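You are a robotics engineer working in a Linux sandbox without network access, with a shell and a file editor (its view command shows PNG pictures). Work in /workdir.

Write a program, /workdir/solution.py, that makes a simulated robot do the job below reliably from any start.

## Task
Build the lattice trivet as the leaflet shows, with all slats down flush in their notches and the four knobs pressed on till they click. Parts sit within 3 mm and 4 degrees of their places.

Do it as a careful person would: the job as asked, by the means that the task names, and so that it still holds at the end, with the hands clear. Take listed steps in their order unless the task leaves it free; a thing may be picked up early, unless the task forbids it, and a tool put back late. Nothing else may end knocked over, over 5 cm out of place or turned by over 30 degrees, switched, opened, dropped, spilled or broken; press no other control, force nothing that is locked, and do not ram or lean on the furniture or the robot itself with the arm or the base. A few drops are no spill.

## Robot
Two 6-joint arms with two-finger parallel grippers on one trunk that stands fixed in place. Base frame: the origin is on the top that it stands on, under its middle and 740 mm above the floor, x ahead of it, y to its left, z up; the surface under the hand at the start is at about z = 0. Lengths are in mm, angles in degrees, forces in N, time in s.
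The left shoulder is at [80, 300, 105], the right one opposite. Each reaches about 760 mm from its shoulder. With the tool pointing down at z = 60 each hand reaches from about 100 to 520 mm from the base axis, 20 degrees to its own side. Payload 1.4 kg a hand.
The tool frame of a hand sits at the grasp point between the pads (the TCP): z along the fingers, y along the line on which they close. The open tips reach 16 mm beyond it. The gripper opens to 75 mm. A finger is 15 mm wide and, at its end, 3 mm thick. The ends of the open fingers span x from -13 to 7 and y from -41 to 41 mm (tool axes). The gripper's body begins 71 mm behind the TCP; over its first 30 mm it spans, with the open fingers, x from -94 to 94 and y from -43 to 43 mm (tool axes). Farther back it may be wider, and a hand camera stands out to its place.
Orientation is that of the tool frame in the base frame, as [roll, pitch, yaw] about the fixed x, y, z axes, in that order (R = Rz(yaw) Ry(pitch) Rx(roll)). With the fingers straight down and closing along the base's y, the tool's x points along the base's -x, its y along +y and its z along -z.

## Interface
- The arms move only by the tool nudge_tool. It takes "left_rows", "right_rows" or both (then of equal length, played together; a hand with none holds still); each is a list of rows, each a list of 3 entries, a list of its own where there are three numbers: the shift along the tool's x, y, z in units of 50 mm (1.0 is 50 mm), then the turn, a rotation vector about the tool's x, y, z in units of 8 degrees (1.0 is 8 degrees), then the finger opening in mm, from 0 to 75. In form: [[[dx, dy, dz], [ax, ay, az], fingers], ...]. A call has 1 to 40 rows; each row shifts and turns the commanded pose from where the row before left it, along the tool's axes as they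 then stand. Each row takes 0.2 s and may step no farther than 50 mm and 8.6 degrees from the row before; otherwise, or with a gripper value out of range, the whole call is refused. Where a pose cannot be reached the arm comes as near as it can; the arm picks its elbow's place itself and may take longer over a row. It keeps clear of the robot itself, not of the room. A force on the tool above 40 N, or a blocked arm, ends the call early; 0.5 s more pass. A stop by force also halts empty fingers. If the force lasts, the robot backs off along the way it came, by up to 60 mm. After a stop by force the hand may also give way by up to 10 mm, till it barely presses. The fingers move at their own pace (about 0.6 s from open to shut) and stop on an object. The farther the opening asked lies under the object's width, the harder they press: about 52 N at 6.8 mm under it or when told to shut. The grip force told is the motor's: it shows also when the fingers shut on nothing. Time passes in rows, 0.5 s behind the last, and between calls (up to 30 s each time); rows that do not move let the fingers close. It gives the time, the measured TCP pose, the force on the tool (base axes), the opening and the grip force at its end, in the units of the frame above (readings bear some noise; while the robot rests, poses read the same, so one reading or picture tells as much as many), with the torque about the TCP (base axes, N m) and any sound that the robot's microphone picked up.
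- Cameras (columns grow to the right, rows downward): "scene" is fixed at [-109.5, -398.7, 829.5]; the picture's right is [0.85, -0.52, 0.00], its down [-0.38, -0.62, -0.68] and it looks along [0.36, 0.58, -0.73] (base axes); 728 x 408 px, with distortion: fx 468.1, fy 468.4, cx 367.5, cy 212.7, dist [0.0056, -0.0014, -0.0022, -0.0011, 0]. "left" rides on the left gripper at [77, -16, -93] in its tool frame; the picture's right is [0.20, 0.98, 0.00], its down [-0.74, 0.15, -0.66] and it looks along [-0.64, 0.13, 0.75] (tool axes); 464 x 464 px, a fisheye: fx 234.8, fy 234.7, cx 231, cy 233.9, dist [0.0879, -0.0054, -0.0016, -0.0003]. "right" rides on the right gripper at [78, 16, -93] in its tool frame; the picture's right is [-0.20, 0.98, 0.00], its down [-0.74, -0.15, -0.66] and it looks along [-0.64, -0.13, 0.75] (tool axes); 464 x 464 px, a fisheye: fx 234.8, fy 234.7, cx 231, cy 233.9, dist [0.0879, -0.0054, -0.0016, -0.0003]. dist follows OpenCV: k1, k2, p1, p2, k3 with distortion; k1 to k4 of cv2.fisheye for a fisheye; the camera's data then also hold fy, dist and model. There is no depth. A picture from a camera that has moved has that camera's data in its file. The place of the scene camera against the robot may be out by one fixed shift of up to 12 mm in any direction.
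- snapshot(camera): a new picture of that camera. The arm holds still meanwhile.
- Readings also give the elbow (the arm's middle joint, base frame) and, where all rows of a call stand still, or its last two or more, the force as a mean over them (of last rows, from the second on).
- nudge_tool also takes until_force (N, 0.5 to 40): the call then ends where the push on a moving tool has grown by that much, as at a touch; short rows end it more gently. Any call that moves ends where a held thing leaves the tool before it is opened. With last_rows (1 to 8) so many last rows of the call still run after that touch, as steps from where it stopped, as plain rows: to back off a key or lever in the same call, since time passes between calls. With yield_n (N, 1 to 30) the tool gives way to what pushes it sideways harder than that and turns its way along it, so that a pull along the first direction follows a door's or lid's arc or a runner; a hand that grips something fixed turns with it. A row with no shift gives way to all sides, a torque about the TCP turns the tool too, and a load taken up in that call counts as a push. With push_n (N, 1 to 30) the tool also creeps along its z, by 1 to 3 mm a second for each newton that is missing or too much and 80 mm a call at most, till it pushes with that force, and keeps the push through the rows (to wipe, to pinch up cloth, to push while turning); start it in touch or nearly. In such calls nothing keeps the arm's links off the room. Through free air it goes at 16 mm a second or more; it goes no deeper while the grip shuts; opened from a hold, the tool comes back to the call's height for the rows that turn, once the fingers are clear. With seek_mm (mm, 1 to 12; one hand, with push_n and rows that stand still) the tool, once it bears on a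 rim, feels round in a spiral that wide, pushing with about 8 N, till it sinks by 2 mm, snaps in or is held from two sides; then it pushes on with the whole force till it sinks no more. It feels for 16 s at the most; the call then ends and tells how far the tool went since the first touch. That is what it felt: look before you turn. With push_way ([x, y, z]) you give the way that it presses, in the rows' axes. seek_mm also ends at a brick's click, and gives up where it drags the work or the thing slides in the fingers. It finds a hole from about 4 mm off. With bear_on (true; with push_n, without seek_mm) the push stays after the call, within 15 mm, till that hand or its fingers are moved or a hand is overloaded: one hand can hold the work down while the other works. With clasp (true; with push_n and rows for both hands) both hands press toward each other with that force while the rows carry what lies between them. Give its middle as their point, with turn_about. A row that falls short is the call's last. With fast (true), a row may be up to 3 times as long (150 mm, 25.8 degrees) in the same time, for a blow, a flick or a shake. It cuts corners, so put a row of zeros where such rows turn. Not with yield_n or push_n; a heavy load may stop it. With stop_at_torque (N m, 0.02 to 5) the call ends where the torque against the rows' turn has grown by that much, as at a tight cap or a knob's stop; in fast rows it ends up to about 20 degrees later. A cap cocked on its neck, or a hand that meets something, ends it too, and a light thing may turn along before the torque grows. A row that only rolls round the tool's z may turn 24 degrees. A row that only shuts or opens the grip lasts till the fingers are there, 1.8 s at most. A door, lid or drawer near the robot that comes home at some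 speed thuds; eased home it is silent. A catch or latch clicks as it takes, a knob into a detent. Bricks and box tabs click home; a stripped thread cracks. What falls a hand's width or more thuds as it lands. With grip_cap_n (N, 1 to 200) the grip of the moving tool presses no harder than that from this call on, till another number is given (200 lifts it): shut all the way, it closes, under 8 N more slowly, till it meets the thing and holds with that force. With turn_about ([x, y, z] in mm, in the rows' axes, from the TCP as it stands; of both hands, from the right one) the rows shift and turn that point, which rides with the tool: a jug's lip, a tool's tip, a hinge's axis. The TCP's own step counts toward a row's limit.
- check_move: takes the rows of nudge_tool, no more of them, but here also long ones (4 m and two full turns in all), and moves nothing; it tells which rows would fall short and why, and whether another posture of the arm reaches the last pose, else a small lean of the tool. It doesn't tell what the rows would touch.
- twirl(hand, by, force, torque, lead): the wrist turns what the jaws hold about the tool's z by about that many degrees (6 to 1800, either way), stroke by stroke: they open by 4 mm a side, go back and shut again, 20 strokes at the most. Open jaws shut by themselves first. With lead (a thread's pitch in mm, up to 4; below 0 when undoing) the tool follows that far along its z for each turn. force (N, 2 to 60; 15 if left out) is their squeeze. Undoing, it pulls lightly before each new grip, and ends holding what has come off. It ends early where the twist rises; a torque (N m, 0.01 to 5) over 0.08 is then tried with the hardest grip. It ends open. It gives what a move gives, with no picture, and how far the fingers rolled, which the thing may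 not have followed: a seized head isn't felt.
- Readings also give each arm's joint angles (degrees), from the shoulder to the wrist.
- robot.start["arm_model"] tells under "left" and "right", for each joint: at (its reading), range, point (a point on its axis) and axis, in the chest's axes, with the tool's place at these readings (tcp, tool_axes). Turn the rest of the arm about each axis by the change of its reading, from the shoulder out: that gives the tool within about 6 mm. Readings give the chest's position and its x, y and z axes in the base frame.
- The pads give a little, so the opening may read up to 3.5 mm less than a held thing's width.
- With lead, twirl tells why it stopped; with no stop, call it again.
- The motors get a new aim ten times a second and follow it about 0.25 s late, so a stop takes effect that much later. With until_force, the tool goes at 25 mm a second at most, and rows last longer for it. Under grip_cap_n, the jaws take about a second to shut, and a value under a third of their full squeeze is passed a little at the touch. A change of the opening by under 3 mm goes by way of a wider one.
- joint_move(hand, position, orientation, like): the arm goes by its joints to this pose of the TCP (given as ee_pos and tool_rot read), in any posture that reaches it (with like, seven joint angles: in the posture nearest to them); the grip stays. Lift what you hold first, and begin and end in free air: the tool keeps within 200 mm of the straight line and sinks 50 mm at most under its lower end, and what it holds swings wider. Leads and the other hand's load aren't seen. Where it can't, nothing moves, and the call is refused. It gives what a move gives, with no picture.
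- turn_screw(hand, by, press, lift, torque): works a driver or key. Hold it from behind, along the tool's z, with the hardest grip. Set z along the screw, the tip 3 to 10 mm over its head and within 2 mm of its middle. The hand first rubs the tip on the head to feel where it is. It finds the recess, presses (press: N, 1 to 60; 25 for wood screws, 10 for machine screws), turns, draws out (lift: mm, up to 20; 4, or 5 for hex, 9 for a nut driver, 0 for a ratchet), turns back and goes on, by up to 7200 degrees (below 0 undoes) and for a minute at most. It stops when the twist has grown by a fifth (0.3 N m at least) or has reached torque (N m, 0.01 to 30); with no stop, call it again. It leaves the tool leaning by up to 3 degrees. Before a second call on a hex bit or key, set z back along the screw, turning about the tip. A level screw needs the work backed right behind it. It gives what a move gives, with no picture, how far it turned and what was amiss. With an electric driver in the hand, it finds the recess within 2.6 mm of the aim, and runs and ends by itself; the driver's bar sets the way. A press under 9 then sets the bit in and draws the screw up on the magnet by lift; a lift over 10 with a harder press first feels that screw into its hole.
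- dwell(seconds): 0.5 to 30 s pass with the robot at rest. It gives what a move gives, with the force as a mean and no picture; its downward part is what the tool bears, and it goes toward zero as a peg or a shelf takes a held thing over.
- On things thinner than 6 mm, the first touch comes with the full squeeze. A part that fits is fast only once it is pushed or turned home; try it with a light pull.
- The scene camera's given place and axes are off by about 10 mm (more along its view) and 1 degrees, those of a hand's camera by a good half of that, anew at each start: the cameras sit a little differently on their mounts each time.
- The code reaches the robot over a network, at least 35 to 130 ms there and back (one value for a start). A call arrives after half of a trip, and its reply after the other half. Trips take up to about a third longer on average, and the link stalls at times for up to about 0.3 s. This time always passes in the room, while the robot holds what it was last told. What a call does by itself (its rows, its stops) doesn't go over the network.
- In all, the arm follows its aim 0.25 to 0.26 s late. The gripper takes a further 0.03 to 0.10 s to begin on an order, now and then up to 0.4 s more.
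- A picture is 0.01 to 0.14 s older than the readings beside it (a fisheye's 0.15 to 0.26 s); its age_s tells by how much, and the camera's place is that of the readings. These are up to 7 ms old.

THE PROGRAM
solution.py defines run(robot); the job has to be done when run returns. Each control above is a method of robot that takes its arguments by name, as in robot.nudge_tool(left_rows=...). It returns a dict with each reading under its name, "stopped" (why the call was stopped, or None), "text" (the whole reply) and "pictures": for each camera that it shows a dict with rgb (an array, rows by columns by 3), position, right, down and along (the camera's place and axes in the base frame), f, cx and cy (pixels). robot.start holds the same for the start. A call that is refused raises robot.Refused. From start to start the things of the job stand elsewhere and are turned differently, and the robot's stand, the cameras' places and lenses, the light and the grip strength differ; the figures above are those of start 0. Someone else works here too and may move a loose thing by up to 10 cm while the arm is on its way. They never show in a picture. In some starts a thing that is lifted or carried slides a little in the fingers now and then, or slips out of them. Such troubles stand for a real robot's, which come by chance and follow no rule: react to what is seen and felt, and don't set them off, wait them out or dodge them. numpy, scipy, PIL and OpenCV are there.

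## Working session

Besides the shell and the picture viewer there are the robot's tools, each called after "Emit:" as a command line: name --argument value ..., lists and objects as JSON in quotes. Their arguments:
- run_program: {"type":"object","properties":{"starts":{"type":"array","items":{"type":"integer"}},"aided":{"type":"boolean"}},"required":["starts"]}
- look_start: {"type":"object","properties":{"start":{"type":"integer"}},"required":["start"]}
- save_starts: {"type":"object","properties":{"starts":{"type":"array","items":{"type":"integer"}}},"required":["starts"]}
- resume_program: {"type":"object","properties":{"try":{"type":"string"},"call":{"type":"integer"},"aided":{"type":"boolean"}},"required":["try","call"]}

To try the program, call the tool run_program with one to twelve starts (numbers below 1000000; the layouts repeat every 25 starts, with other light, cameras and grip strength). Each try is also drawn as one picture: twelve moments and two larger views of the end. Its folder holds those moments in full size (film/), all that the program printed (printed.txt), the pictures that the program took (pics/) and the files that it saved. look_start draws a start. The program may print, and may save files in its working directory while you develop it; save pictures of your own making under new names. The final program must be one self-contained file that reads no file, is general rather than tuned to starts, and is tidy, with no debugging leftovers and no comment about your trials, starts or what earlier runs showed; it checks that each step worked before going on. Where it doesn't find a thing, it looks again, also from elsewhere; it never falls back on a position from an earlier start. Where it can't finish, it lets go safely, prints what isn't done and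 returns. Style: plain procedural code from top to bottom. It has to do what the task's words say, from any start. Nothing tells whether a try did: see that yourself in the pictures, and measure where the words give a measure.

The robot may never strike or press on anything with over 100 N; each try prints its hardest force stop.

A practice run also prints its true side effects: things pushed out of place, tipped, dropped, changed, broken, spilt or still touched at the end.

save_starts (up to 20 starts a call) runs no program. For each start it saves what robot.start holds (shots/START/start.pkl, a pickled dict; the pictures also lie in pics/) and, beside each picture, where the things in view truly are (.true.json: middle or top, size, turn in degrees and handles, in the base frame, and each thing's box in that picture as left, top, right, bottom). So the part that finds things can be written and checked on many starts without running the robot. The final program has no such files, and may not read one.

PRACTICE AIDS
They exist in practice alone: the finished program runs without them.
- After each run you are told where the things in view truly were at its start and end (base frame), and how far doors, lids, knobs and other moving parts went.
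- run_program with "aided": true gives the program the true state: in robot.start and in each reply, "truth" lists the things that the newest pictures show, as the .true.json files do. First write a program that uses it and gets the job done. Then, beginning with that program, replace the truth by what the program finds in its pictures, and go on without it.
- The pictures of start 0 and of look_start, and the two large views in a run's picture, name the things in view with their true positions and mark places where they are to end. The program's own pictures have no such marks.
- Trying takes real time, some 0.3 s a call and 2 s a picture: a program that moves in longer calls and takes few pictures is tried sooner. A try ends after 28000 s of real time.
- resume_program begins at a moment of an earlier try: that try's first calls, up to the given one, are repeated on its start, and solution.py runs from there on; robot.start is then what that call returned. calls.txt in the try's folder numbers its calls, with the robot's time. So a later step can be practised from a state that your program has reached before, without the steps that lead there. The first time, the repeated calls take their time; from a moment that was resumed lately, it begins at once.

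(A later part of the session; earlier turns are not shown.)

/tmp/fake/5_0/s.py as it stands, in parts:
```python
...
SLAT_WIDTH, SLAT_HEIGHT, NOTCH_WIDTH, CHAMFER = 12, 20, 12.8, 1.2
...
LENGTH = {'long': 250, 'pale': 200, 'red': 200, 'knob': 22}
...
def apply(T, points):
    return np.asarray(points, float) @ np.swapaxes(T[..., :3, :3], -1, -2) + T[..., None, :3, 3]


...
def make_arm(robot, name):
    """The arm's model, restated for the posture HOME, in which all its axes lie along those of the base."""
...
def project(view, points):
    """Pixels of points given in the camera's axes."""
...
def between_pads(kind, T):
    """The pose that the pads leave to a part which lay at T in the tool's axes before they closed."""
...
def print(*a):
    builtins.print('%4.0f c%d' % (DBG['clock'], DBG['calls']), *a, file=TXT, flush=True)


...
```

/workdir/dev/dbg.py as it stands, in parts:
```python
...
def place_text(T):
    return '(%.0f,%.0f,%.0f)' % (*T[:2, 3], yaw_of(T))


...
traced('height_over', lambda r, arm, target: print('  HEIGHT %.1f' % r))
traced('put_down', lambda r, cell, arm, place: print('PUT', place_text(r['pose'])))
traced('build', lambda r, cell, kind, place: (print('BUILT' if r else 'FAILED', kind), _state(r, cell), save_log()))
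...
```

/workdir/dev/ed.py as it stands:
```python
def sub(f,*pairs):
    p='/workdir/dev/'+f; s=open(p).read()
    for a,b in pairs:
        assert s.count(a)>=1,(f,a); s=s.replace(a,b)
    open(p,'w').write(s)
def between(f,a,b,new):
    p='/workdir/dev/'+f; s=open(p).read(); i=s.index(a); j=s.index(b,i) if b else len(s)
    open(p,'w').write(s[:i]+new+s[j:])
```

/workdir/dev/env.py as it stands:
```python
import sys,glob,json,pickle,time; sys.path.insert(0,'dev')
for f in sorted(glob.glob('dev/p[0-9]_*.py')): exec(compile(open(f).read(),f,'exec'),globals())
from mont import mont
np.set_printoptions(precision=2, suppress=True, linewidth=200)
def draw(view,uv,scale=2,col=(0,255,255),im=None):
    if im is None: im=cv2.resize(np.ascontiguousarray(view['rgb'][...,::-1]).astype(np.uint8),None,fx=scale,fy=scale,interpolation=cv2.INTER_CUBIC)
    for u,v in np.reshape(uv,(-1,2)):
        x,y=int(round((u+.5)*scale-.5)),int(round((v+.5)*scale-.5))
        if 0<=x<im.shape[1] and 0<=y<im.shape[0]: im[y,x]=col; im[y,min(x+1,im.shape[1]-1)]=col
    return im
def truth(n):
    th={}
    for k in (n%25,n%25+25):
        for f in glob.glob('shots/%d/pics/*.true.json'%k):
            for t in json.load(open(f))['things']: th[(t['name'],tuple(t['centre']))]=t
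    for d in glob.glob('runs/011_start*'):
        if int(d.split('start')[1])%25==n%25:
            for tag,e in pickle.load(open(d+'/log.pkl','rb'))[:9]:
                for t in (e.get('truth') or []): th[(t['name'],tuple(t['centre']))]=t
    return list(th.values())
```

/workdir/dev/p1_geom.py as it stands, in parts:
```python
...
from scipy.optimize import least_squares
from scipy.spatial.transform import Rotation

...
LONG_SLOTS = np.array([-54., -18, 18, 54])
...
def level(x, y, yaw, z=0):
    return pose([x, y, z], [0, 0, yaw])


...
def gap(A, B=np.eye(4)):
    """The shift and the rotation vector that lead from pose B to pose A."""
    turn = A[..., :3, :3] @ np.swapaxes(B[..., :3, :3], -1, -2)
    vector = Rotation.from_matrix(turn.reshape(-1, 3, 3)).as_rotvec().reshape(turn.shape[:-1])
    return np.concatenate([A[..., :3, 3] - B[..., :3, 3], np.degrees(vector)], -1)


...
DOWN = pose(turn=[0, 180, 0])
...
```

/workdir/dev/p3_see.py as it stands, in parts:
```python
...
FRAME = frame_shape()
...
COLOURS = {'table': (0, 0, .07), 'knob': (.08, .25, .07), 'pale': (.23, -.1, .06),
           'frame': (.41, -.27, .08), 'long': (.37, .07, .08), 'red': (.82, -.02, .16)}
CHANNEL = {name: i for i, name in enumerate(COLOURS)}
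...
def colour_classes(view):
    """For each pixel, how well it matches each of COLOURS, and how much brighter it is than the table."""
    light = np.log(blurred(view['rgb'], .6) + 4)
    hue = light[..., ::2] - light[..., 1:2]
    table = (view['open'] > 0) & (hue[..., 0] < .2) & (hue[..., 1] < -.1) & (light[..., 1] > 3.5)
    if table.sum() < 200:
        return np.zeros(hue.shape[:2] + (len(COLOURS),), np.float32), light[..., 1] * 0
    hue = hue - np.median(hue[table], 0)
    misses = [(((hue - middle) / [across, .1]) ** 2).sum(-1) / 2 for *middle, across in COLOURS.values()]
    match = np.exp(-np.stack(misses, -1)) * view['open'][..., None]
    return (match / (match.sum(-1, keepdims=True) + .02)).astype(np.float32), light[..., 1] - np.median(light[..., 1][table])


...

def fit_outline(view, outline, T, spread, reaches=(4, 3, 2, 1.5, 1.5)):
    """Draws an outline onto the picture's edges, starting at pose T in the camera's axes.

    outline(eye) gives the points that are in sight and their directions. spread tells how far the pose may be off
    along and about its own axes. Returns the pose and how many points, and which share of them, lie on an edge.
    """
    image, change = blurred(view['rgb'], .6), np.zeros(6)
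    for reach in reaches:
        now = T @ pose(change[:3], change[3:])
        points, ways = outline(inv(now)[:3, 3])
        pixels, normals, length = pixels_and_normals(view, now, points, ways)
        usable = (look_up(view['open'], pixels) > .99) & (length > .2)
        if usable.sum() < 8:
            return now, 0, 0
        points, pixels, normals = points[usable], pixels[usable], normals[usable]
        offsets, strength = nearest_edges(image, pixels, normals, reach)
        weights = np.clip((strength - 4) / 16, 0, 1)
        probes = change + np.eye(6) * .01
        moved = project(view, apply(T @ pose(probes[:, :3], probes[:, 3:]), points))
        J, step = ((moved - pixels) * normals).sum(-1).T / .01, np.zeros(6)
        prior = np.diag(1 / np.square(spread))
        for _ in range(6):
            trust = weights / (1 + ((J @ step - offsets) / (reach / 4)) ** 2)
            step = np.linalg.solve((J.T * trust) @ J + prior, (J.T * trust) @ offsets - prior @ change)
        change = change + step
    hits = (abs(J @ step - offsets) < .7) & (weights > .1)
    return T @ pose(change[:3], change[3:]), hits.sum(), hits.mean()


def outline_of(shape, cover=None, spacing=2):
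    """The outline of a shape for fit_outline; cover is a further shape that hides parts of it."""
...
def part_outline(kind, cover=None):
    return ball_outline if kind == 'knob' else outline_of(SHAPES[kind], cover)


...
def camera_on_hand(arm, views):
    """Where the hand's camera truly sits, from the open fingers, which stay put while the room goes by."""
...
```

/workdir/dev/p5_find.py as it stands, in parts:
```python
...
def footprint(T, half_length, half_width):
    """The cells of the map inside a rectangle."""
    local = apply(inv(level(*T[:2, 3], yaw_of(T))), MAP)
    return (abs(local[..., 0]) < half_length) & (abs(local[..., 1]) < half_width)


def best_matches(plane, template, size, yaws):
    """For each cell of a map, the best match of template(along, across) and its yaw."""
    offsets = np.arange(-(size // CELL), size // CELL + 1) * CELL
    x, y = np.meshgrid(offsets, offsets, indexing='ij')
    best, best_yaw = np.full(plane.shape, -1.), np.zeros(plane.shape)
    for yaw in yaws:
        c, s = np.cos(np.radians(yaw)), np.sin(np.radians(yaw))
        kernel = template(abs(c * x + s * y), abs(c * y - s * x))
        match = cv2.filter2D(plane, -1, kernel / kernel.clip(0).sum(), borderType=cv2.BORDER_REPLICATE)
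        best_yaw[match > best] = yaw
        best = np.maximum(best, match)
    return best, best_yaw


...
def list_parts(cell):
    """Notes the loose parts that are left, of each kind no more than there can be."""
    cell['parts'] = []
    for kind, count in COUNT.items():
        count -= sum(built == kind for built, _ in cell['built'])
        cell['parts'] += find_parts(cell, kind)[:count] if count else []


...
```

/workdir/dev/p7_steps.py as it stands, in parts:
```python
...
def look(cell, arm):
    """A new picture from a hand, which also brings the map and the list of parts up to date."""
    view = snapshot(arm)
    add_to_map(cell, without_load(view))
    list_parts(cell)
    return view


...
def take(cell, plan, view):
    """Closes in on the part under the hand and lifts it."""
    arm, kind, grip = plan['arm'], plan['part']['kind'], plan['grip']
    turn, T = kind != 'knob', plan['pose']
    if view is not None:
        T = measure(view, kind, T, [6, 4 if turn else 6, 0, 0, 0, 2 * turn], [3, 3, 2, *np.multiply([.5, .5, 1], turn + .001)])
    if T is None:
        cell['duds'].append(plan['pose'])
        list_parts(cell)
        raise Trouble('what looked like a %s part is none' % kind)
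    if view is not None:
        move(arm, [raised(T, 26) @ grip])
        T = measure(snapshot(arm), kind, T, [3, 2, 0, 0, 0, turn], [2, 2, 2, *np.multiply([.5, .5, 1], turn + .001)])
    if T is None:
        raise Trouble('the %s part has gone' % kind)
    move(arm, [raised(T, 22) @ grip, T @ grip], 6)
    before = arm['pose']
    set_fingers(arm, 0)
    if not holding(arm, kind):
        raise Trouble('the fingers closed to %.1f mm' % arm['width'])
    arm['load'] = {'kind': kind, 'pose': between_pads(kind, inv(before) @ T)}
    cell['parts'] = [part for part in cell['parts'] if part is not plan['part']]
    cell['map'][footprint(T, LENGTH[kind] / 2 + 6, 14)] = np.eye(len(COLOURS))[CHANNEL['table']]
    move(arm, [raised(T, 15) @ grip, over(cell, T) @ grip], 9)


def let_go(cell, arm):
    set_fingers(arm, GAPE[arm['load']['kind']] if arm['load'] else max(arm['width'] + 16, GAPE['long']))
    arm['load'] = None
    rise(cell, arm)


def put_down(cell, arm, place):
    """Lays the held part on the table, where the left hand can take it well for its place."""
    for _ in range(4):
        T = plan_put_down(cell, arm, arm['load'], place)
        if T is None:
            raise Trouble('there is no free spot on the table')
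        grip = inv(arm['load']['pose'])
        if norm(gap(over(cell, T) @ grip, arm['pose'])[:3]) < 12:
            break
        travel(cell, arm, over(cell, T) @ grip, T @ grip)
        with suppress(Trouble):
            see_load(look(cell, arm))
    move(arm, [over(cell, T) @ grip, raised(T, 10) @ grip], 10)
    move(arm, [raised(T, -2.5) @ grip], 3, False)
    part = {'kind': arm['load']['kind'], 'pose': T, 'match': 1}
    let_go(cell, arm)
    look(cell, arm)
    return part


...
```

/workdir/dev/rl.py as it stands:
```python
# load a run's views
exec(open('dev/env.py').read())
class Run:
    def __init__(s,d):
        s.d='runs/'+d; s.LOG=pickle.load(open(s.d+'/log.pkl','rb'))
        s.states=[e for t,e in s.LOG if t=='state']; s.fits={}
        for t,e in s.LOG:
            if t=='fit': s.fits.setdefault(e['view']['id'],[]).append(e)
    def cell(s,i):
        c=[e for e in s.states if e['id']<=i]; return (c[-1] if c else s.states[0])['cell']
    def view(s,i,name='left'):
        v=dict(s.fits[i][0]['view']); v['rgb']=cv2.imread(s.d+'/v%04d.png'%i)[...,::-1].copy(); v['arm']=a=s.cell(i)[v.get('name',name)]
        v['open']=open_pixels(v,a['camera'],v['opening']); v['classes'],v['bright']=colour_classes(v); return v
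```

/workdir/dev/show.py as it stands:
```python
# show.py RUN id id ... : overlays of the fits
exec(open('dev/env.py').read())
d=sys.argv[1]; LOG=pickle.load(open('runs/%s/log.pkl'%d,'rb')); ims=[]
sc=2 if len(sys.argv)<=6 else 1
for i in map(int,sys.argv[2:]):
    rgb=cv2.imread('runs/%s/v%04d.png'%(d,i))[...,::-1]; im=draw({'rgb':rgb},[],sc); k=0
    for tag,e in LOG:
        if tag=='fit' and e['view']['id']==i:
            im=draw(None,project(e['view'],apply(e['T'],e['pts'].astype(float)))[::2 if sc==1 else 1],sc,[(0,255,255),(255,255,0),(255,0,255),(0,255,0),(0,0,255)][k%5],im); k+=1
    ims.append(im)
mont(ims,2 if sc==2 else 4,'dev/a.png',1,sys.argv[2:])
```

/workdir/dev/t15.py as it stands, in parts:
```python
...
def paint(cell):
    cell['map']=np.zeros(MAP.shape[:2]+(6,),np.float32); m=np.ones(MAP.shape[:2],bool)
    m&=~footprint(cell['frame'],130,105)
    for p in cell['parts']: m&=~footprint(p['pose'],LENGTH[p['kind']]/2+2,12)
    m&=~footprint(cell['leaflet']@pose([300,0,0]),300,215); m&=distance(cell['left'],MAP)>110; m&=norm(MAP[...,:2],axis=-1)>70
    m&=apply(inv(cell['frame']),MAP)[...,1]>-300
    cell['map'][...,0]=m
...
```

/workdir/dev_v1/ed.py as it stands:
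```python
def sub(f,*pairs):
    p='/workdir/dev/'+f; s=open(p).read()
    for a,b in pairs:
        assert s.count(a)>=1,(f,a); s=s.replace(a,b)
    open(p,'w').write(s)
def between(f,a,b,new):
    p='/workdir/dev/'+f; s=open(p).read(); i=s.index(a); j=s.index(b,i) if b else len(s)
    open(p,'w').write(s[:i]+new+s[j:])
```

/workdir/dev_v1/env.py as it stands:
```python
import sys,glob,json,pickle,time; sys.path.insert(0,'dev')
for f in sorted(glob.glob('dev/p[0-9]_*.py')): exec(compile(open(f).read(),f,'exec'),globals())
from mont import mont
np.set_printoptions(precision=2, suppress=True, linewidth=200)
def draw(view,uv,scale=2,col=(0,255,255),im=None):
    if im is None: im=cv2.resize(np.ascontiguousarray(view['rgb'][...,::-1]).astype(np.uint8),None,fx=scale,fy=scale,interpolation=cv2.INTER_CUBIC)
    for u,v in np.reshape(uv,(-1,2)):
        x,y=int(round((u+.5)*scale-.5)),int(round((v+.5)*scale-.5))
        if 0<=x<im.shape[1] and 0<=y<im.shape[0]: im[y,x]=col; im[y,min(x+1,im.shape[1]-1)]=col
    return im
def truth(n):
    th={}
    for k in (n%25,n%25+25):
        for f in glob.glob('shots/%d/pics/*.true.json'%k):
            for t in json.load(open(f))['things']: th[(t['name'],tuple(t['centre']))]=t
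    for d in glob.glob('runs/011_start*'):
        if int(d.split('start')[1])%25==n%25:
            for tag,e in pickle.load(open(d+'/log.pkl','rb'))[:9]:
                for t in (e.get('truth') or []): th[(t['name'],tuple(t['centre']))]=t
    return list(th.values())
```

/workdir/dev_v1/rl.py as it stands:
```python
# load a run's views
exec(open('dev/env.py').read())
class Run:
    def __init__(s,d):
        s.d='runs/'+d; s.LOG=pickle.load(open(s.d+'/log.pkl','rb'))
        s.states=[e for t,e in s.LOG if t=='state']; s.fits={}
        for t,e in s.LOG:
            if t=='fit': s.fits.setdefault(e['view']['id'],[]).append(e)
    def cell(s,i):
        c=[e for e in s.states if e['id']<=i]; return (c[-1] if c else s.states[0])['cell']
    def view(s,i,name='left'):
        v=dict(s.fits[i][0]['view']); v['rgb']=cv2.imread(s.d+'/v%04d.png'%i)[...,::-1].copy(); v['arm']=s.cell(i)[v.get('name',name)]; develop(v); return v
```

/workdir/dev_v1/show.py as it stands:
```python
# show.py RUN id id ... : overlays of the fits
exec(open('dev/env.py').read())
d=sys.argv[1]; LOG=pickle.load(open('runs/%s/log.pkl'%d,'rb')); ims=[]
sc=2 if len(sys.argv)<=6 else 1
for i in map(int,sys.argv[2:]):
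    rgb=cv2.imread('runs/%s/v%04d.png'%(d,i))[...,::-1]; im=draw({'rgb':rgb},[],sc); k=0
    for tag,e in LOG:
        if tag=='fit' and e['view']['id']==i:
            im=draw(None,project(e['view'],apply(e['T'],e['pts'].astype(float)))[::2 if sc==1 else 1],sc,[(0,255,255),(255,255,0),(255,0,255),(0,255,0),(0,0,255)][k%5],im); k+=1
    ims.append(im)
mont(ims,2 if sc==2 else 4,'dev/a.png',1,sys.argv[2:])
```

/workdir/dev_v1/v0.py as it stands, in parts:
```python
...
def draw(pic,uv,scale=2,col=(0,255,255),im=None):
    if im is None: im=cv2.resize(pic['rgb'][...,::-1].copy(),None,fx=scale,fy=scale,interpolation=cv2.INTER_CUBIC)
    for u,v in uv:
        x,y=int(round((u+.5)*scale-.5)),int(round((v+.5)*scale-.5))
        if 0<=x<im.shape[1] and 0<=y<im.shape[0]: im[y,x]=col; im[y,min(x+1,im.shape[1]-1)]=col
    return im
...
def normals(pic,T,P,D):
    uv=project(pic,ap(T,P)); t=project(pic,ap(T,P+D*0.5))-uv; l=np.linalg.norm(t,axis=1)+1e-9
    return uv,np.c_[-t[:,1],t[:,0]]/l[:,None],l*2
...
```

View /workdir/dev/a.png

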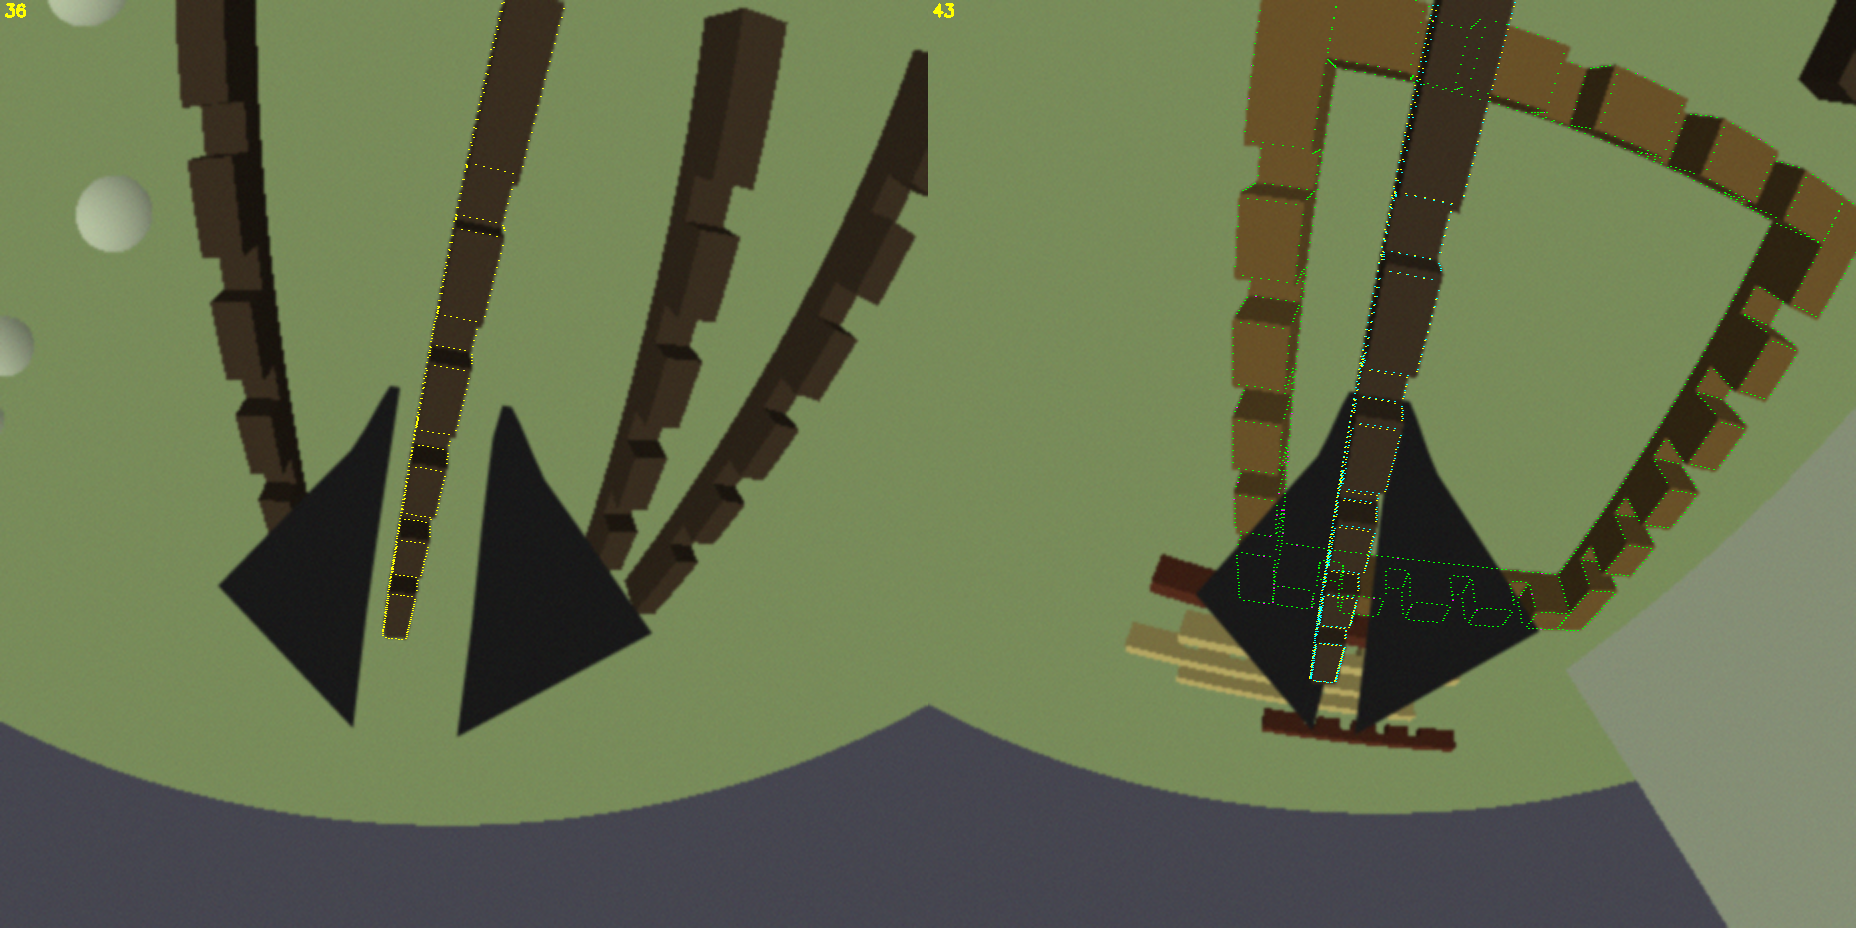

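```bash
cd /workdir; cat > dev/t26.py <<'EOF'
# refit the real in-hand + frame views with the present fit_outline; seated slats should give y=z=yaw=0
exec(open('dev/rl.py').read())
def refit(d,ids,kind):
    R=Run(d); out=[]
    for i in ids:
        if i not in R.fits or len(R.fits[i])<2: continue
        v=R.view(i); a,b=R.fits[i][0],R.fits[i][-1]; cam=v['arm']['camera']
        first=min(j for j in R.fits if j>=ids[0] and len(R.fits[j])>1)
        T0=inv(cam)@between_pads(kind,cam@R.fits[first][0]['T0']) if not out else inv(cam)@between_pads(kind,cam@T)
        T,h,s=fit_outline(v,part_outline(kind),T0,[2,.7,2,.4,1.5,.6])
        F,h2,s2=fit_outline(v,outline_of(FRAME,spacing=3),b['T0'],[4,4,3,1,1,2])
        m=min([gap(inv(F@level(0,y,t,8))@T) for y in LONG_SLOTS for t in(0,180)],key=lambda m:abs(m[1])+abs(m[5]))
        out.append(np.r_[m,gap(inv(cam@T),DOWN),s,s2])
        if len(sys.argv)>1: print(d,i,out[-1])
    out=np.array(out); seat=out[out[:,2]<5]
    print(d,len(out),len(seat),'seat',seat[:,:6].mean(0) if len(seat) else '',seat[:,:6].std(0) if len(seat) else '','\n     load',out[:,6:12].mean(0),out[:,6:12].std(0),out[:,12:].min(0))
refit('014_start0',range(40,100),'long'); refit('013_start5',range(44,95),'long'); refit('014_start22',range(40,70),'long')
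for a,b in((40,58),(68,86),(96,118),(128,143)): refit('014_start5',range(a,b),'long')
EOF
export OMP_NUM_THREADS=1 OPENBLAS_NUM_THREADS=1; python3 dev/t26.py; cp dev/p3_see.py /tmp/p3_old.py
cat > /tmp/e.py <<'EOF'
exec(open('/workdir/dev/ed.py').read())
sub('p1_geom.py',("from scipy.spatial.transform import Rotation","from scipy.spatial import KDTree\nfrom scipy.spatial.transform import Rotation"))
sub('p3_see.py',("def fit_outline(view","""def crowded(pixels, normals):
    \"\"\"Which points of an outline have another edge running so close by that the picture can't tell the two apart.\"\"\"
    away, near = KDTree(pixels).query(pixels, 8)
    across, alike = (abs((vectors * normals[:, None]).sum(-1)) for vectors in (pixels[near] - pixels[:, None], normals[near]))
    return ((away < 7) & (across > .5) & (across < 4) & (alike > .9)).any(1)


def fit_outline(view"""),
("        weights = np.clip((strength - 4) / 16, 0, 1)\n","        weights = np.clip((strength - 4) / 16, 0, 1) * np.where(crowded(pixels, normals), .02, 1)\n"),
("(abs(J @ step - offsets) < .7) & (weights > .1)","(abs(J @ step - offsets) < .7) & (strength > 5.6)"))
EOF
python3 /tmp/e.py; python3 dev/t26.py
```

```text
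014_start0 21 17 seat [-1.81 -0.18  0.23  0.26  0.4   0.01] [0.73 0.14 0.1  0.12 0.13 0.04] 
     load [-21.31   0.26  20.19  -0.04   0.06  -0.31] [0.04 0.02 0.07 0.03 0.2  0.12] [0.69 0.73]
013_start5 16 1 seat [-0.65 -0.24  0.36 -1.19 -0.17 -0.05] [0. 0. 0. 0. 0. 0.] 
     load [-21.63   0.33  17.21  -0.16  -0.43  -0.49] [0.77 0.04 0.16 0.07 0.66 0.11] [0.58 0.71]
014_start22 9 5 seat [ 1.25  0.11  0.51  0.2  -0.49 -0.33] [0.16 0.02 0.21 0.14 0.08 0.01] 
     load [-22.56  -0.33  20.5    0.23   1.47   0.08] [0.03 0.02 0.11 0.17 0.21 0.04] [0.57 0.69]
014_start5 6 1 seat [-0.35 -0.05  0.03 -0.38  0.2   0.04] [0. 0. 0. 0. 0. 0.] 
     load [-20.76   0.47  18.    -0.18  -0.12  -0.29] [0.05 0.43 0.25 0.09 0.33 0.45] [0.08 0.1 ]
014_start5 6 1 seat [-0.34 -0.06  0.27 -0.08 -0.14 -0.19] [0. 0. 0. 0. 0. 0.] 
     load [-20.55   0.47  17.72  -0.11  -0.51  -0.31] [0.38 0.25 0.09 0.07 0.38 0.55] [0.08 0.16]
014_start5 7 3 seat [ 0.12  0.1  -0.53 -0.15 -0.33 -0.26] [0.87 0.12 0.28 0.17 0.23 0.1 ] 
     load [-20.19   0.4   18.65   0.07   0.08  -0.33] [0.33 0.66 0.83 0.17 0.71 0.1 ] [0.17 0.17]
014_start5 5 1 seat [ 0.53  0.05  0.99 -0.08  0.12 -0.04] [0. 0. 0. 0. 0. 0.] 
     load [19.49 -0.03 19.04  0.01 16.   -0.52] [0.01 0.03 0.13 0.02 0.09 0.03] [0.69 0.6 ]
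014_start0 21 17 seat [-1.88 -0.21  0.19  0.24  0.62  0.03] [0.77 0.14 0.13 0.13 0.14 0.05] 
     load [-21.32   0.29  20.19  -0.01  -0.13  -0.32] [0.06 0.04 0.16 0.01 0.26 0.11] [0.69 0.73]
013_start5 16 1 seat [-0.71 -0.25  0.45 -1.2  -0.12 -0.02] [0. 0. 0. 0. 0. 0.] 
     load [-21.61   0.35  17.11  -0.14  -0.36  -0.48] [0.77 0.07 0.2  0.06 0.65 0.1 ] [0.57 0.71]
014_start22 9 5 seat [ 0.93 -0.04  0.82  0.09 -0.29 -0.31] [0.21 0.02 0.22 0.13 0.09 0.02] 
     load [-22.42  -0.27  20.29   0.26   1.35   0.07] [0.11 0.05 0.06 0.11 0.12 0.06] [0.58 0.67]
014_start5 6 1 seat [-0.38 -0.06  0.02 -0.41  0.25  0.05] [0. 0. 0. 0. 0. 0.] 
     load [-20.36   0.19  17.8   -0.14   0.18  -0.45] [0.91 0.19 0.16 0.08 0.34 0.11] [0.1 0.1]
014_start5 6 1 seat [-0.28 -0.03  0.16 -0.12 -0.16 -0.18] [0. 0. 0. 0. 0. 0.] 
     load [-20.51   0.24  17.65  -0.09  -0.33  -0.44] [0.26 0.22 0.29 0.06 0.06 0.23] [0.04 0.16]
014_start5 7 3 seat [-0.09  0.05 -0.38 -0.1  -0.13 -0.2 ] [0.78 0.11 0.17 0.18 0.19 0.08] 
     load [-20.06   0.33  18.53   0.06   0.    -0.43] [0.14 0.4  0.71 0.13 0.67 0.14] [0.1  0.17]
014_start5 5 1 seat [ 0.57  0.02  1.16 -0.09  0.03 -0.07] [0. 0. 0. 0. 0. 0.] 
     load [19.49  0.03 18.97  0.02 16.04 -0.49] [0.01 0.02 0.1  0.01 0.08 0.03] [0.66 0.61]
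```

```bash
cd /workdir; cat > /tmp/e.py <<'EOF'
exec(open('/workdir/dev/ed.py').read())
sub('p3_see.py',("    hue = hue - np.median(hue[table], 0)\n","    table &= hue[..., 1] < np.percentile(hue[table][:, 1], 15) + .1\n    hue = hue - np.median(hue[table], 0)\n"))
sub('p5_find.py',("def best_matches(","""def paint(cell, kind, T, there):
    \"\"\"Notes on the map that a part has been put at pose T, or taken from there.\"\"\"
    half = LENGTH[kind] / 2
    cell['map'][footprint(T, half + 6, 17 if kind == 'knob' else 14)] = np.eye(len(COLOURS))[CHANNEL['table']]
    if there:
        cells = footprint(T, half, half if kind == 'knob' else SLAT_WIDTH / 2)
        cell['map'][cells], cell['weight'][cells] = np.eye(len(COLOURS))[CHANNEL[kind]], .4


def best_matches("""))
sub('p7_steps.py',("    cell['map'][footprint(T, LENGTH[kind] / 2 + 6, 14)] = np.eye(len(COLOURS))[CHANNEL['table']]\n","    paint(cell, kind, T, False)\n"),
("""    part = {'kind': arm['load']['kind'], 'pose': T, 'match': 1}
    let_go(cell, arm)
    look(cell, arm)
    return part
""","""    paint(cell, arm['load']['kind'], T, True)
    let_go(cell, arm)
    list_parts(cell)
"""))
sub('dbg.py',("print('PUT', place_text(r['pose']))","print('PUT')"))
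EOF
python3 /tmp/e.py; export OMP_NUM_THREADS=1 OPENBLAS_NUM_THREADS=1; (JOBS='JOBS[:6]' python3 dev/fake.py 5 & JOBS='JOBS[9:]' python3 dev/fake.py 1; wait); grep 'TRUE\|KNOWN\|TAKEN\|gripped' /tmp/fake/5_0/log.txt | cut -c1-200 | head -50
```

```text
layout 5  done 6/13 clock 327 pics 65 cpu 78 | 
layout 1  done 4/13 clock 315 pics 52 cpu 83 |  189 c106 knob part: what looked like a knob part is none; 201 c114 knob part: what looked like a knob part is none; 203 c116 knob part: no knob part is in sight and within reach; 249 c147 knob part: the knob part has gone;
  47 c31 KNOWN left [ 0.13 -0.18 -0.16  0.42  2.19  0.6  -0.03 -0.03 -0.18] cam [-3.17  5.74  3.57 -0.22 -0.28  0.03] frame (282,130,-81) leaflet (474,130,-1) cpu 15.6
  47 c31   TRUE errors [-0.24 -0.53 -0.1   0.25  2.04  0.2  -0.11 -0.24  0.22] camera err [ 0.3   0.85 -0.45  0.23 -0.07  0.3 ] frame err [-0.68 -1.49  0.    0.    0.   -0.3 ]
  54 c34   TRUE measure [-0.09 -0.05 -0.39 -0.12  0.04 -0.02]
  57 c36   TRUE measure [ 0.27  0.08 -1.05 -0.2  -0.02 -0.01]
  60 c38 FAKE gripped at [20.58 -0.62 11.42]
  64 c39 TAKEN long 11.3 [ 0.78 -0.    0.48  0.    0.29  0.  ]
  72 c43   TRUE load [ 0.24 -0.05 -0.23 -0.27 -0.41 -0.09]
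  75 c45   TRUE load [ 0.25 -0.1  -0.08 -0.27 -0.56 -0.13]
  77 c47   TRUE load [ 0.27 -0.07 -0.07 -0.28 -0.58 -0.11]
  80 c49   TRUE load [ 0.25 -0.09 -0.09 -0.28 -0.57 -0.13]
  85 c52   TRUE load [ 0.24 -0.13 -0.09 -0.27 -0.56 -0.16]
  89 c55   TRUE placed [-0.01  0.01 -0.39  0.07  0.19 -0.06]
  97 c58   TRUE measure [-0.08  0.05 -0.45 -0.08  0.13 -0.01]
  99 c60   TRUE measure [ 0.15  0.03 -0.6  -0.14  0.03 -0.01]
 102 c62 FAKE gripped at [21.91 -0.09 11.04]
 106 c63 TAKEN long 11.3 [-0.47  0.   -0.48  0.   -0.09 -0.  ]
 114 c67   TRUE load [ 0.34 -0.04 -0.29 -0.24 -0.48 -0.1 ]
 117 c69   TRUE load [ 0.54  0.02 -0.43 -0.26 -0.8  -0.13]
 122 c72   TRUE load [ 0.69 -0.06 -0.55 -0.27 -1.04 -0.27]
 125 c74   TRUE load [ 0.74  0.04 -0.58 -0.28 -1.21 -0.2 ]
 128 c76   TRUE load [ 0.91 -0.03 -0.76 -0.29 -1.46 -0.34]
 132 c78   TRUE load [ 1.01  0.11 -1.01 -0.3  -1.56 -0.27]
 135 c80   TRUE load [ 1.11  0.1  -1.14 -0.3  -1.83 -0.34]
 138 c83   TRUE placed [-0.    0.07 -0.24  0.13  0.09  0.  ]
 144 c87 FAKE gripped at [22.45 -0.08 11.66]
 148 c88 TAKEN long 11.3 [-0.9  -0.   -0.3   0.   -0.28  0.  ]
 151 c92   TRUE load [-0.    0.04  0.02  0.26  0.01 -0.03]
 154 c94   TRUE load [ 0.02 -0.01  0.28  0.26 -0.2  -0.07]
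 157 c96   TRUE load [ 0.06 -0.01  0.31  0.26 -0.27 -0.08]
 162 c99   TRUE load [ 0.05 -0.05  0.21  0.27 -0.18 -0.12]
 166 c102   TRUE placed [-0.06 -0.02 -0.27  0.08  0.17 -0.03]
 173 c105   TRUE measure [-0.34 -0.05  0.25  0.31  0.43  0.01]
 175 c107   TRUE measure [ 0.02  0.14 -0.52  0.24  0.33  0.04]
 178 c109 FAKE gripped at [20.82  0.15 11.87]
 182 c110 TAKEN long 11.3 [ 0.62 -0.    0.27  0.    0.15  0.  ]
 190 c114   TRUE load [-0.01  0.02  0.02  0.16  0.03 -0.02]
 193 c116   TRUE load [-0.03 -0.01  0.25  0.17 -0.15 -0.04]
 196 c118   TRUE load [ 0.02 -0.03  0.32  0.16 -0.28 -0.07]
 199 c120   TRUE load [ 0.02 -0.03  0.28  0.17 -0.27 -0.08]
 202 c122   TRUE load [ 0.04 -0.02  0.27  0.16 -0.29 -0.08]
 207 c125   TRUE load [ 0.02 -0.04  0.16  0.17 -0.2  -0.1 ]
 211 c128   TRUE placed [-0.04 -0.08 -0.18 -0.05  0.16 -0.02]
 220 c134   TRUE measure [-0.17  0.06 -0.6  -0.02  0.06 -0.  ]
 223 c136   TRUE measure [-0.02 -0.02 -0.28 -0.07  0.06 -0.04]
 226 c138 FAKE gripped at [20.37 -0.02 12.4 ]
 230 c139 TAKEN long 11.3 [ 1.19  0.    0.57  0.    0.36 -0.  ]
 239 c143   TRUE load [ 0.09 -0.11 -0.11 -0.24 -0.24 -0.08]
 242 c145   TRUE load [ 0.16 -0.1  -0.15 -0.24 -0.45 -0.1 ]
 245 c147   TRUE load [ 0.2  -0.12 -0.11 -0.24 -0.58 -0.15]
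 250 c150   TRUE load [ 0.19 -0.28 -0.1  -0.24 -0.55 -0.29]
```

```bash
cd /workdir; grep -v 'move' /tmp/fake/1_0/log.txt | awk '$1>=100 && $1<=255' | grep -v 'n2[0-9][0-9][0-9]\|n1[0-9][0-9][0-9]' | cut -c1-170 | head -70; ln -sfn /tmp/fake/1_0 runs/f1;  python3 dev/show.py f1 106 114 147 145 147 147 147
```

```text
 100 c62       fit v62 n72 hits 26 share 0.70 [-0.05 -0.01 -0.06  0.   -0.   -0.  ]
 100 c62       fit v62 n72 hits 39 share 1.00 [ 0.05  0.02  0.06 -0.    0.    0.  ]
 100 c62   TRUE load [ 0.17  0.55 -1.59 -0.    0.    0.  ]
 100 c62   MISS [ 2.68  1.17 32.76  0.01 -0.04  0.3 ] frame (322,195,43) load [-0.79 -0.   26.88 -0.06 14.91 -0.21]
 103 c64       fit v64 n72 hits 39 share 1.00 [ 0.    0.02  0.05 -0.    0.    0.  ]
 103 c64       fit v64 n72 hits 39 share 1.00 [ 0.    0.02  0.05 -0.    0.    0.  ]
 103 c64   TRUE load [ 0.18  0.55 -1.55 -0.    0.    0.  ]
 103 c64   MISS [ 0.34  0.22 14.07 -0.1   0.05  0.04] frame (322,196,43) load [-0.79  0.01 26.83 -0.06 14.91 -0.21]
 106 c65   HEIGHT 0.3
 112 c66    TEXT ['ok a click']
 115 c69       fit v69 n72 hits 72 share 1.00 [-0.   -0.   -0.13  0.   -0.    0.  ]
 115 c69       fit v69 n72 hits 72 share 1.00 [-0.   -0.   -0.13  0.   -0.    0.  ]
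 115 c69       colour knob 0.95 seen 1.00
 115 c69 PLACED knob [-0.   -0.   -0.13  0.   -0.    0.  ]
 115 c69   TRUE placed [ 0.1   0.07 -0.17 -0.    0.    0.  ]
 115 c69 BUILT knob
 115 c69 PLAN knob left (612,330,-42) x1/l-40 cost 52 False cpu 0.6
 121 c72    parts l(395,498,22)0.88 l(508,470,53)0.86 l(530,378,48)0.82 l(602,390,48)0.75 p(210,32,135)1.07 p(212,-38,128)1.01 p(108,5,135)0.94 r(220,68,132)1.09 r(172,-1
 121 c72 PLAN knob left (612,330,-42) x1/l-40 cost 50 False cpu 0.5
 121 c72       fit v72 n72 hits 39 share 0.54 [-0.13 -0.4  -0.17  0.   -0.    0.  ]
 121 c72       colour knob 0.95 seen 1.00
 121 c72   TRUE measure [-1.01  4.22  3.62  0.   -0.   -0.  ]
 124 c74       fit v74 n72 hits 26 share 0.36 [ 0.04 -0.19 -0.06  0.    0.   -0.  ]
 124 c74       colour knob 0.95 seen 1.00
 124 c74   TRUE measure [-1.48  6.35  3.52  0.   -0.   -0.  ]
 127 c76 FAKE gripped at [-2.54  5.94 17.51]
 131 c77 TAKEN knob 21.3 [ 1.12 -0.   -0.27 -0.05 -0.08 -0.1 ]
 135 c80    parts l(395,498,22)0.86 l(508,470,53)0.84 l(530,378,48)0.76 l(602,390,48)0.72 p(210,32,135)1.07 p(212,-38,128)1.01 p(108,5,135)0.94 r(220,68,132)1.09 r(172,-1
 135 c80       fit v80 n72 hits 6 share 0.15 [-0.02  0.   -0.06 -0.   -0.    0.  ]
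 135 c80       fit v80 n72 hits 39 share 0.93 [ 0.04 -0.02 -0.01  0.    0.   -0.  ]
 135 c80   TRUE load [ 0.04  1.82  0.46  0.   -0.   -0.  ]
 141 c83 FAKE released at height 0.0
 145 c84    parts l(395,498,22)0.86 l(508,470,53)0.84 l(530,378,48)0.76 l(602,390,48)0.72 p(210,32,135)1.07 p(212,-38,128)1.01 p(108,5,135)0.94 r(220,68,132)1.09 r(172,-1
 145 c84 PUT
 145 c84 PLAN knob left (435,442,90) x0/l0 cost 3 True cpu 0.1
 149 c87    parts l(532,382,48)0.94 l(508,470,55)0.94 l(392,495,22)0.77 l(600,388,48)0.76 p(210,32,135)1.07 p(212,-38,128)1.01 p(108,5,135)0.94 r(220,68,132)1.09 r(172,-1
 149 c87 PLAN knob left (435,445,96) x0/l0 cost 2 True cpu 0.1
 149 c87       fit v87 n72 hits 63 share 0.88 [-0.06  0.02 -0.08 -0.   -0.    0.  ]
 149 c87       colour knob 0.95 seen 1.00
 149 c87   TRUE measure [-0.56  0.06  1.09 -0.    0.   -0.  ]
 152 c89       fit v89 n72 hits 65 share 0.90 [-0.04  0.07 -0.12 -0.   -0.   -0.  ]
 152 c89       colour knob 0.95 seen 1.00
 152 c89   TRUE measure [-0.6  -0.01  1.   -0.    0.   -0.  ]
 155 c91 FAKE gripped at [-4.24 -0.01 13.16]
 159 c92 TAKEN knob 21.3 [-1.09  0.04  0.85 -0.22 -0.13 -0.17]
 167 c96       fit v96 n72 hits 35 share 0.95 [-0.08 -0.01 -0.1   0.   -0.   -0.  ]
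 167 c96       fit v96 n72 hits 35 share 0.95 [-0.08 -0.01 -0.1   0.   -0.   -0.  ]
 167 c96   TRUE load [-0.57  0.12  0.83 -0.    0.   -0.  ]
 167 c96   MISS [-0.32  0.45 35.27  0.16  0.15  0.25] frame (322,195,43) load [-3.46  0.06 21.96 -0.22  0.13 -0.17]
 170 c98       fit v98 n72 hits 37 share 1.00 [-0.   -0.   -0.05  0.   -0.   -0.  ]
 170 c98       fit v98 n72 hits 37 share 1.00 [-0.   -0.   -0.05  0.   -0.   -0.  ]
 170 c98   TRUE load [-0.57  0.12  0.78 -0.    0.   -0.  ]
 170 c98   MISS [-0.23 -0.16 13.1  -0.03 -0.07 -0.14] frame (322,195,43) load [-3.46  0.06 22.01 -0.22  0.13 -0.17]
 173 c99   HEIGHT 0.7
 178 c100    TEXT ['ok a click']
 182 c103       fit v103 n72 hits 71 share 0.99 [ 0.01  0.   -0.06 -0.    0.   -0.  ]
 182 c103       fit v103 n72 hits 71 share 0.99 [ 0.01  0.   -0.06 -0.    0.   -0.  ]
 182 c103       colour knob 0.95 seen 1.00
 182 c103 PLACED knob [ 0.01  0.   -0.06 -0.    0.   -0.  ]
 182 c103   TRUE placed [-0.1   0.21  0.44 -0.    0.   -0.  ]
 182 c103 BUILT knob
 182 c103 PLAN knob left (710,338,-24) x0/l-52 cost 78 False cpu 0.2
 189 c106    parts l(532,382,48)0.94 l(508,470,55)0.94 l(392,495,22)0.77 l(600,388,48)0.76 p(210,32,135)1.07 p(212,-38,128)1.01 p(108,5,135)0.94 r(220,68,132)1.09 r(172,-
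 189 c106 PLAN knob left (708,338,-24) x0/l-52 cost 78 False cpu 0.2
 189 c106       fit v106 n72 hits 19 share 0.26 [-0.   -0.85 -0.16  0.   -0.    0.  ]
 189 c106       colour knob 0.95 seen 1.00
 189 c106    parts l(532,382,48)0.94 l(508,470,55)0.94 l(392,495,22)0.77 l(600,388,48)0.76 p(210,32,135)1.07 p(212,-38,128)1.01 p(108,5,135)0.94 r(220,68,132)1.09 r(172,-
 189 c106 take TROUBLE what looked like a knob part is none
 189 c106 knob part: what looked like a knob part is none
 191 c108    parts l(532,382,48)0.94 l(508,470,55)0.94 l(392,495,22)0.77 l(600,388,48)0.76 p(210,32,135)1.07 p(212,-38,128)1.01 p(108,5,135)0.94 r(220,68,132)1.09 r(172,-
```

```bash
cd /workdir; cat > /tmp/e.py <<'EOF'
exec(open('/workdir/dev/ed.py').read())
sub('p3_see.py',("((away < 7) & (across > .5) & (across < 4) & (alike > .9))","((away < 7) & (across > np.maximum(.5, away / 4)) & (across < 4) & (alike > .9))"))
EOF
python3 /tmp/e.py; cat > dev/t27.py <<'EOF'
# camera_on_hand on the real tours
exec(open('dev/env.py').read())
class Rb: pass
for d in sorted(glob.glob('runs/014_start*')+glob.glob('runs/013_start*')):
    LOG=pickle.load(open(d+'/log.pkl','rb')); rb=Rb(); rb.start=LOG[0][1]['s']; arm=make_arm(rb,'left')
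    old=[e for t,e in LOG if t=='state'][0]['cell']['left']['camera']
    fs=sorted(glob.glob(d+'/v00[0-2]*.png'))[:9]; views=[dict(rb.start['pictures']['left'],rgb=cv2.imread(f)[...,::-1]) for f in fs]
    t=time.time(); C,s=camera_on_hand(arm,views); print(d,len(fs),'%.2f'%s,gap(C,arm['given camera']),'vs old',gap(C,old),'%.1fs'%(time.time()-t))
for d in sorted(glob.glob('runs/011_start*')):
    LOG=pickle.load(open(d+'/log.pkl','rb')); st=[e for t,e in LOG if t=='start']
    rb=Rb(); rb.start=st[0]['s'] if st and 's' in st[0] else pickle.load(open('shots/%d/start.pkl'%(int(d.split('start')[1])%25),'rb'))
    for name in('left','right'):
        arm=make_arm(rb,name); views=[e['pic'] for t,e in LOG if t=='pic' and e['arm']==name]
        if len(views)<3: continue
        C,s=camera_on_hand(arm,views); print(d,name,len(views),'%.2f'%s,gap(C,arm['given camera']))
EOF
export OMP_NUM_THREADS=1 OPENBLAS_NUM_THREADS=1; (JOBS='JOBS[9:]' python3 dev/fake.py 1 & python3 dev/t27.py; wait); grep 'TRUE' /tmp/fake/1_0/log.txt | cut -c1-200 | head -40
```

```text
runs/013_start0 9 0.98 [-3.    3.88 13.51 -0.58 -0.23 -0.17] vs old [0. 0. 0. 0. 0. 0.] 0.9s
runs/013_start5 9 0.91 [-5.17 -2.22 11.51 -0.25 -0.57 -0.32] vs old [0. 0. 0. 0. 0. 0.] 0.6s
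runs/014_start0 9 0.97 [-2.96  3.9  13.52 -0.58 -0.25 -0.15] vs old [0. 0. 0. 0. 0. 0.] 0.6s
runs/014_start22 9 0.98 [-5.5   2.22 12.7   0.23  0.18 -0.58] vs old [0. 0. 0. 0. 0. 0.] 0.6s
runs/014_start5 9 0.90 [-5.17 -2.2  11.5  -0.24 -0.56 -0.3 ] vs old [0. 0. 0. 0. 0. 0.] 0.5s
runs/011_start0 left 7 0.98 [-2.96  3.91 13.52 -0.57 -0.25 -0.15]
runs/011_start110 left 7 0.92 [ 2.92 -0.82 -0.65 -0.27 -0.26 -0.36]
runs/011_start13 left 7 0.96 [ 6.46 -1.97 -1.5  -0.12 -0.21 -0.28]
runs/011_start21 left 7 0.93 [-9.95  1.33  9.38  0.11  0.41 -0.4 ]
runs/011_start22 left 7 0.98 [-5.44  2.24 12.69  0.24  0.13 -0.57]
runs/011_start224 left 7 0.93 [10.6   1.34 -3.04 -0.32 -0.13 -0.38]
runs/011_start305 left 7 0.93 [ 0.57  2.06  2.25 -0.08 -0.11 -0.4 ]
runs/011_start420 left 7 0.91 [ 5.98 -2.37 -4.98 -0.27 -0.39 -0.4 ]
layout 1  done 4/13 clock 300 pics 48 cpu 87 |  191 c108 knob part: what looked like a knob part is none; 192 c110 knob part: no knob part is in sight and within reach; 258 c150 FAKE hand in table -2.330813912901757; 258 c150 FAKE hand in table -2.330813912901757;
  47 c31   TRUE errors [ 0.1   0.33  0.13 -0.78  1.63  0.8  -0.11  0.17  0.11] camera err [ 0.19  0.17 -0.27  0.05 -0.08  0.08] frame err [  0.44   0.03   0.     0.     0.   179.94]
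  52 c34   TRUE measure [-0.01  0.37  0.54 -0.   -0.   -0.  ]
  54 c36   TRUE measure [ 0.11 -0.33 -0.29 -0.   -0.   -0.  ]
  66 c43   TRUE load [ 0.03 -0.06  0.03 -0.   -0.   -0.  ]
  69 c45   TRUE load [ 0.05  0.03  0.14 -0.   -0.   -0.  ]
  80 c50   TRUE placed [ 0.07 -0.03 -0.04 -0.    0.   -0.  ]
  86 c53   TRUE measure [ 0.13 -0.21  0.54 -0.   -0.    0.  ]
  89 c55   TRUE measure [ 0.12  0.29 -1.   -0.    0.    0.  ]
 100 c62   TRUE load [ 0.06  0.14 -0.54 -0.   -0.    0.  ]
 103 c64   TRUE load [ 0.1   0.16 -0.57 -0.   -0.    0.  ]
 106 c66   TRUE load [ 0.08  0.14 -0.48 -0.   -0.    0.  ]
 118 c71   TRUE placed [ 0.07  0.08 -0.36  0.    0.    0.  ]
 124 c74   TRUE measure [-0.48  2.46  1.91  0.   -0.   -0.  ]
 127 c76   TRUE measure [-0.29  1.69  0.77  0.   -0.   -0.  ]
 139 c82   TRUE load [-0.07  1.03  0.19  0.   -0.   -0.  ]
 153 c89   TRUE measure [ 0.28  0.39 -0.59  0.   -0.    0.  ]
 156 c91   TRUE measure [ 0.61  0.48 -0.97  0.   -0.    0.  ]
 168 c98   TRUE load [ 0.58  0.43 -0.76  0.   -0.    0.  ]
 171 c100   TRUE load [ 0.36  0.31 -0.52  0.   -0.    0.  ]
 183 c105   TRUE placed [-0.02  0.23  0.29 -0.    0.   -0.  ]
 230 c136   TRUE errors [ 0.1   0.33  0.13 -0.78  1.63  0.8  -0.11  0.17  0.11] camera err [ 0.19  0.17 -0.27  0.05 -0.08  0.08] frame err [  -1.26    0.93    0.     -0.     -0.   -179.76]
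 239 c139   TRUE measure [-0.17  0.29  0.21  0.   -0.   -0.  ]
 241 c141   TRUE measure [ 0.06  0.02 -0.01  0.   -0.   -0.  ]
 253 c147   TRUE load [ 0.01  0.07  0.05  0.   -0.   -0.  ]
 267 c154   TRUE measure [ 0.29  0.9  -1.67  0.    0.    0.  ]
 270 c156   TRUE measure [ 0.55  1.02 -1.69  0.    0.    0.  ]
 282 c163   TRUE load [-0.17 -0.16  0.13  0.    0.    0.  ]
 285 c165   TRUE load [ 0.07  0.22 -0.26  0.    0.    0.  ]
 288 c167   TRUE load [ 0.12  0.32 -0.42  0.    0.    0.  ]
 300 c172   TRUE placed [-0.04  0.09  0.09  0.    0.   -0.  ]
```

```bash
cd /workdir; grep 'c10[5-9] \|c110 ' /tmp/fake/1_0/log.txt | cut -c1-150;  cat > /tmp/t.py <<'EOF'
exec(open('dev/rl.py').read())
R=Run('f1'); e=R.fits[108][0]; v=R.view(108); uv=project(v,apply(e['T'],e['pts'].astype(float))); c=uv.mean(0).astype(int)
im=draw(v,uv,6)[ (c[1]-40)*6:(c[1]+40)*6,(c[0]-40)*6:(c[0]+40)*6]; cv2.imwrite('dev/a.png',np.hstack([im,cv2.resize(draw(v,uv,1),(480,480))]))
EOF
python3 /tmp/t.py
```

```text
 183 c105       fit v105 n1485 hits 465 share 0.70 [-0.11  0.17 -0.29  0.06  0.13 -0.06]
 183 c105       fit v105 n1485 hits 465 share 0.70 [-0.06  0.11  1.61  0.07  0.09 -0.04]
 183 c105       fit v105 n72 hits 72 share 1.00 [ 0.17 -0.09 -0.21  0.    0.   -0.  ]
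 183 c105       fit v105 n72 hits 72 share 1.00 [ 0.17 -0.09 -0.21  0.    0.   -0.  ]
 183 c105       colour knob 0.95 seen 1.00
 183 c105 PLACED knob [ 0.17 -0.09 -0.21  0.    0.   -0.  ]
 183 c105   TRUE placed [-0.02  0.23  0.29 -0.    0.   -0.  ]
 183 c105 BUILT knob
 183 c105 PLAN knob left (710,338,-24) x0/l-52 cost 78 False cpu 0.3
 191 c107    move 31 z84 miss [-0.36  0.47 -1.86  0.12  0.23 -0.04] F [0, 0, 0] w 38.0
 191 c108    parts l(398,500,22)1.05 l(508,472,53)0.80 l(530,378,48)0.70 l(598,385,48)0.70 p(210,32,135)1.08 p(212,-38,128)1.01 p(108,5,135)0.94 r(220
 191 c108 PLAN knob left (708,338,-24) x0/l-52 cost 78 False cpu 0.2
 191 c108       fit v108 n72 hits 20 share 0.28 [-0.09 -0.31 -1.46  0.   -0.    0.  ]
 191 c108       colour knob 0.95 seen 1.00
 191 c108    parts l(398,500,22)1.05 l(508,472,53)0.80 l(530,378,48)0.70 l(598,385,48)0.70 p(210,32,135)1.08 p(212,-38,128)1.01 p(108,5,135)0.94 r(220
 191 c108 take TROUBLE what looked like a knob part is none
 191 c108 knob part: what looked like a knob part is none
 192 c110    parts l(398,500,22)1.05 l(508,472,53)0.80 l(530,378,48)0.70 l(598,385,48)0.70 p(210,32,135)1.08 p(212,-38,128)1.01 p(108,5,135)0.94 r(220
 192 c110 plan_fetch TROUBLE no knob part is in sight and within reach
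 192 c110 knob part: no knob part is in sight and within reach
```

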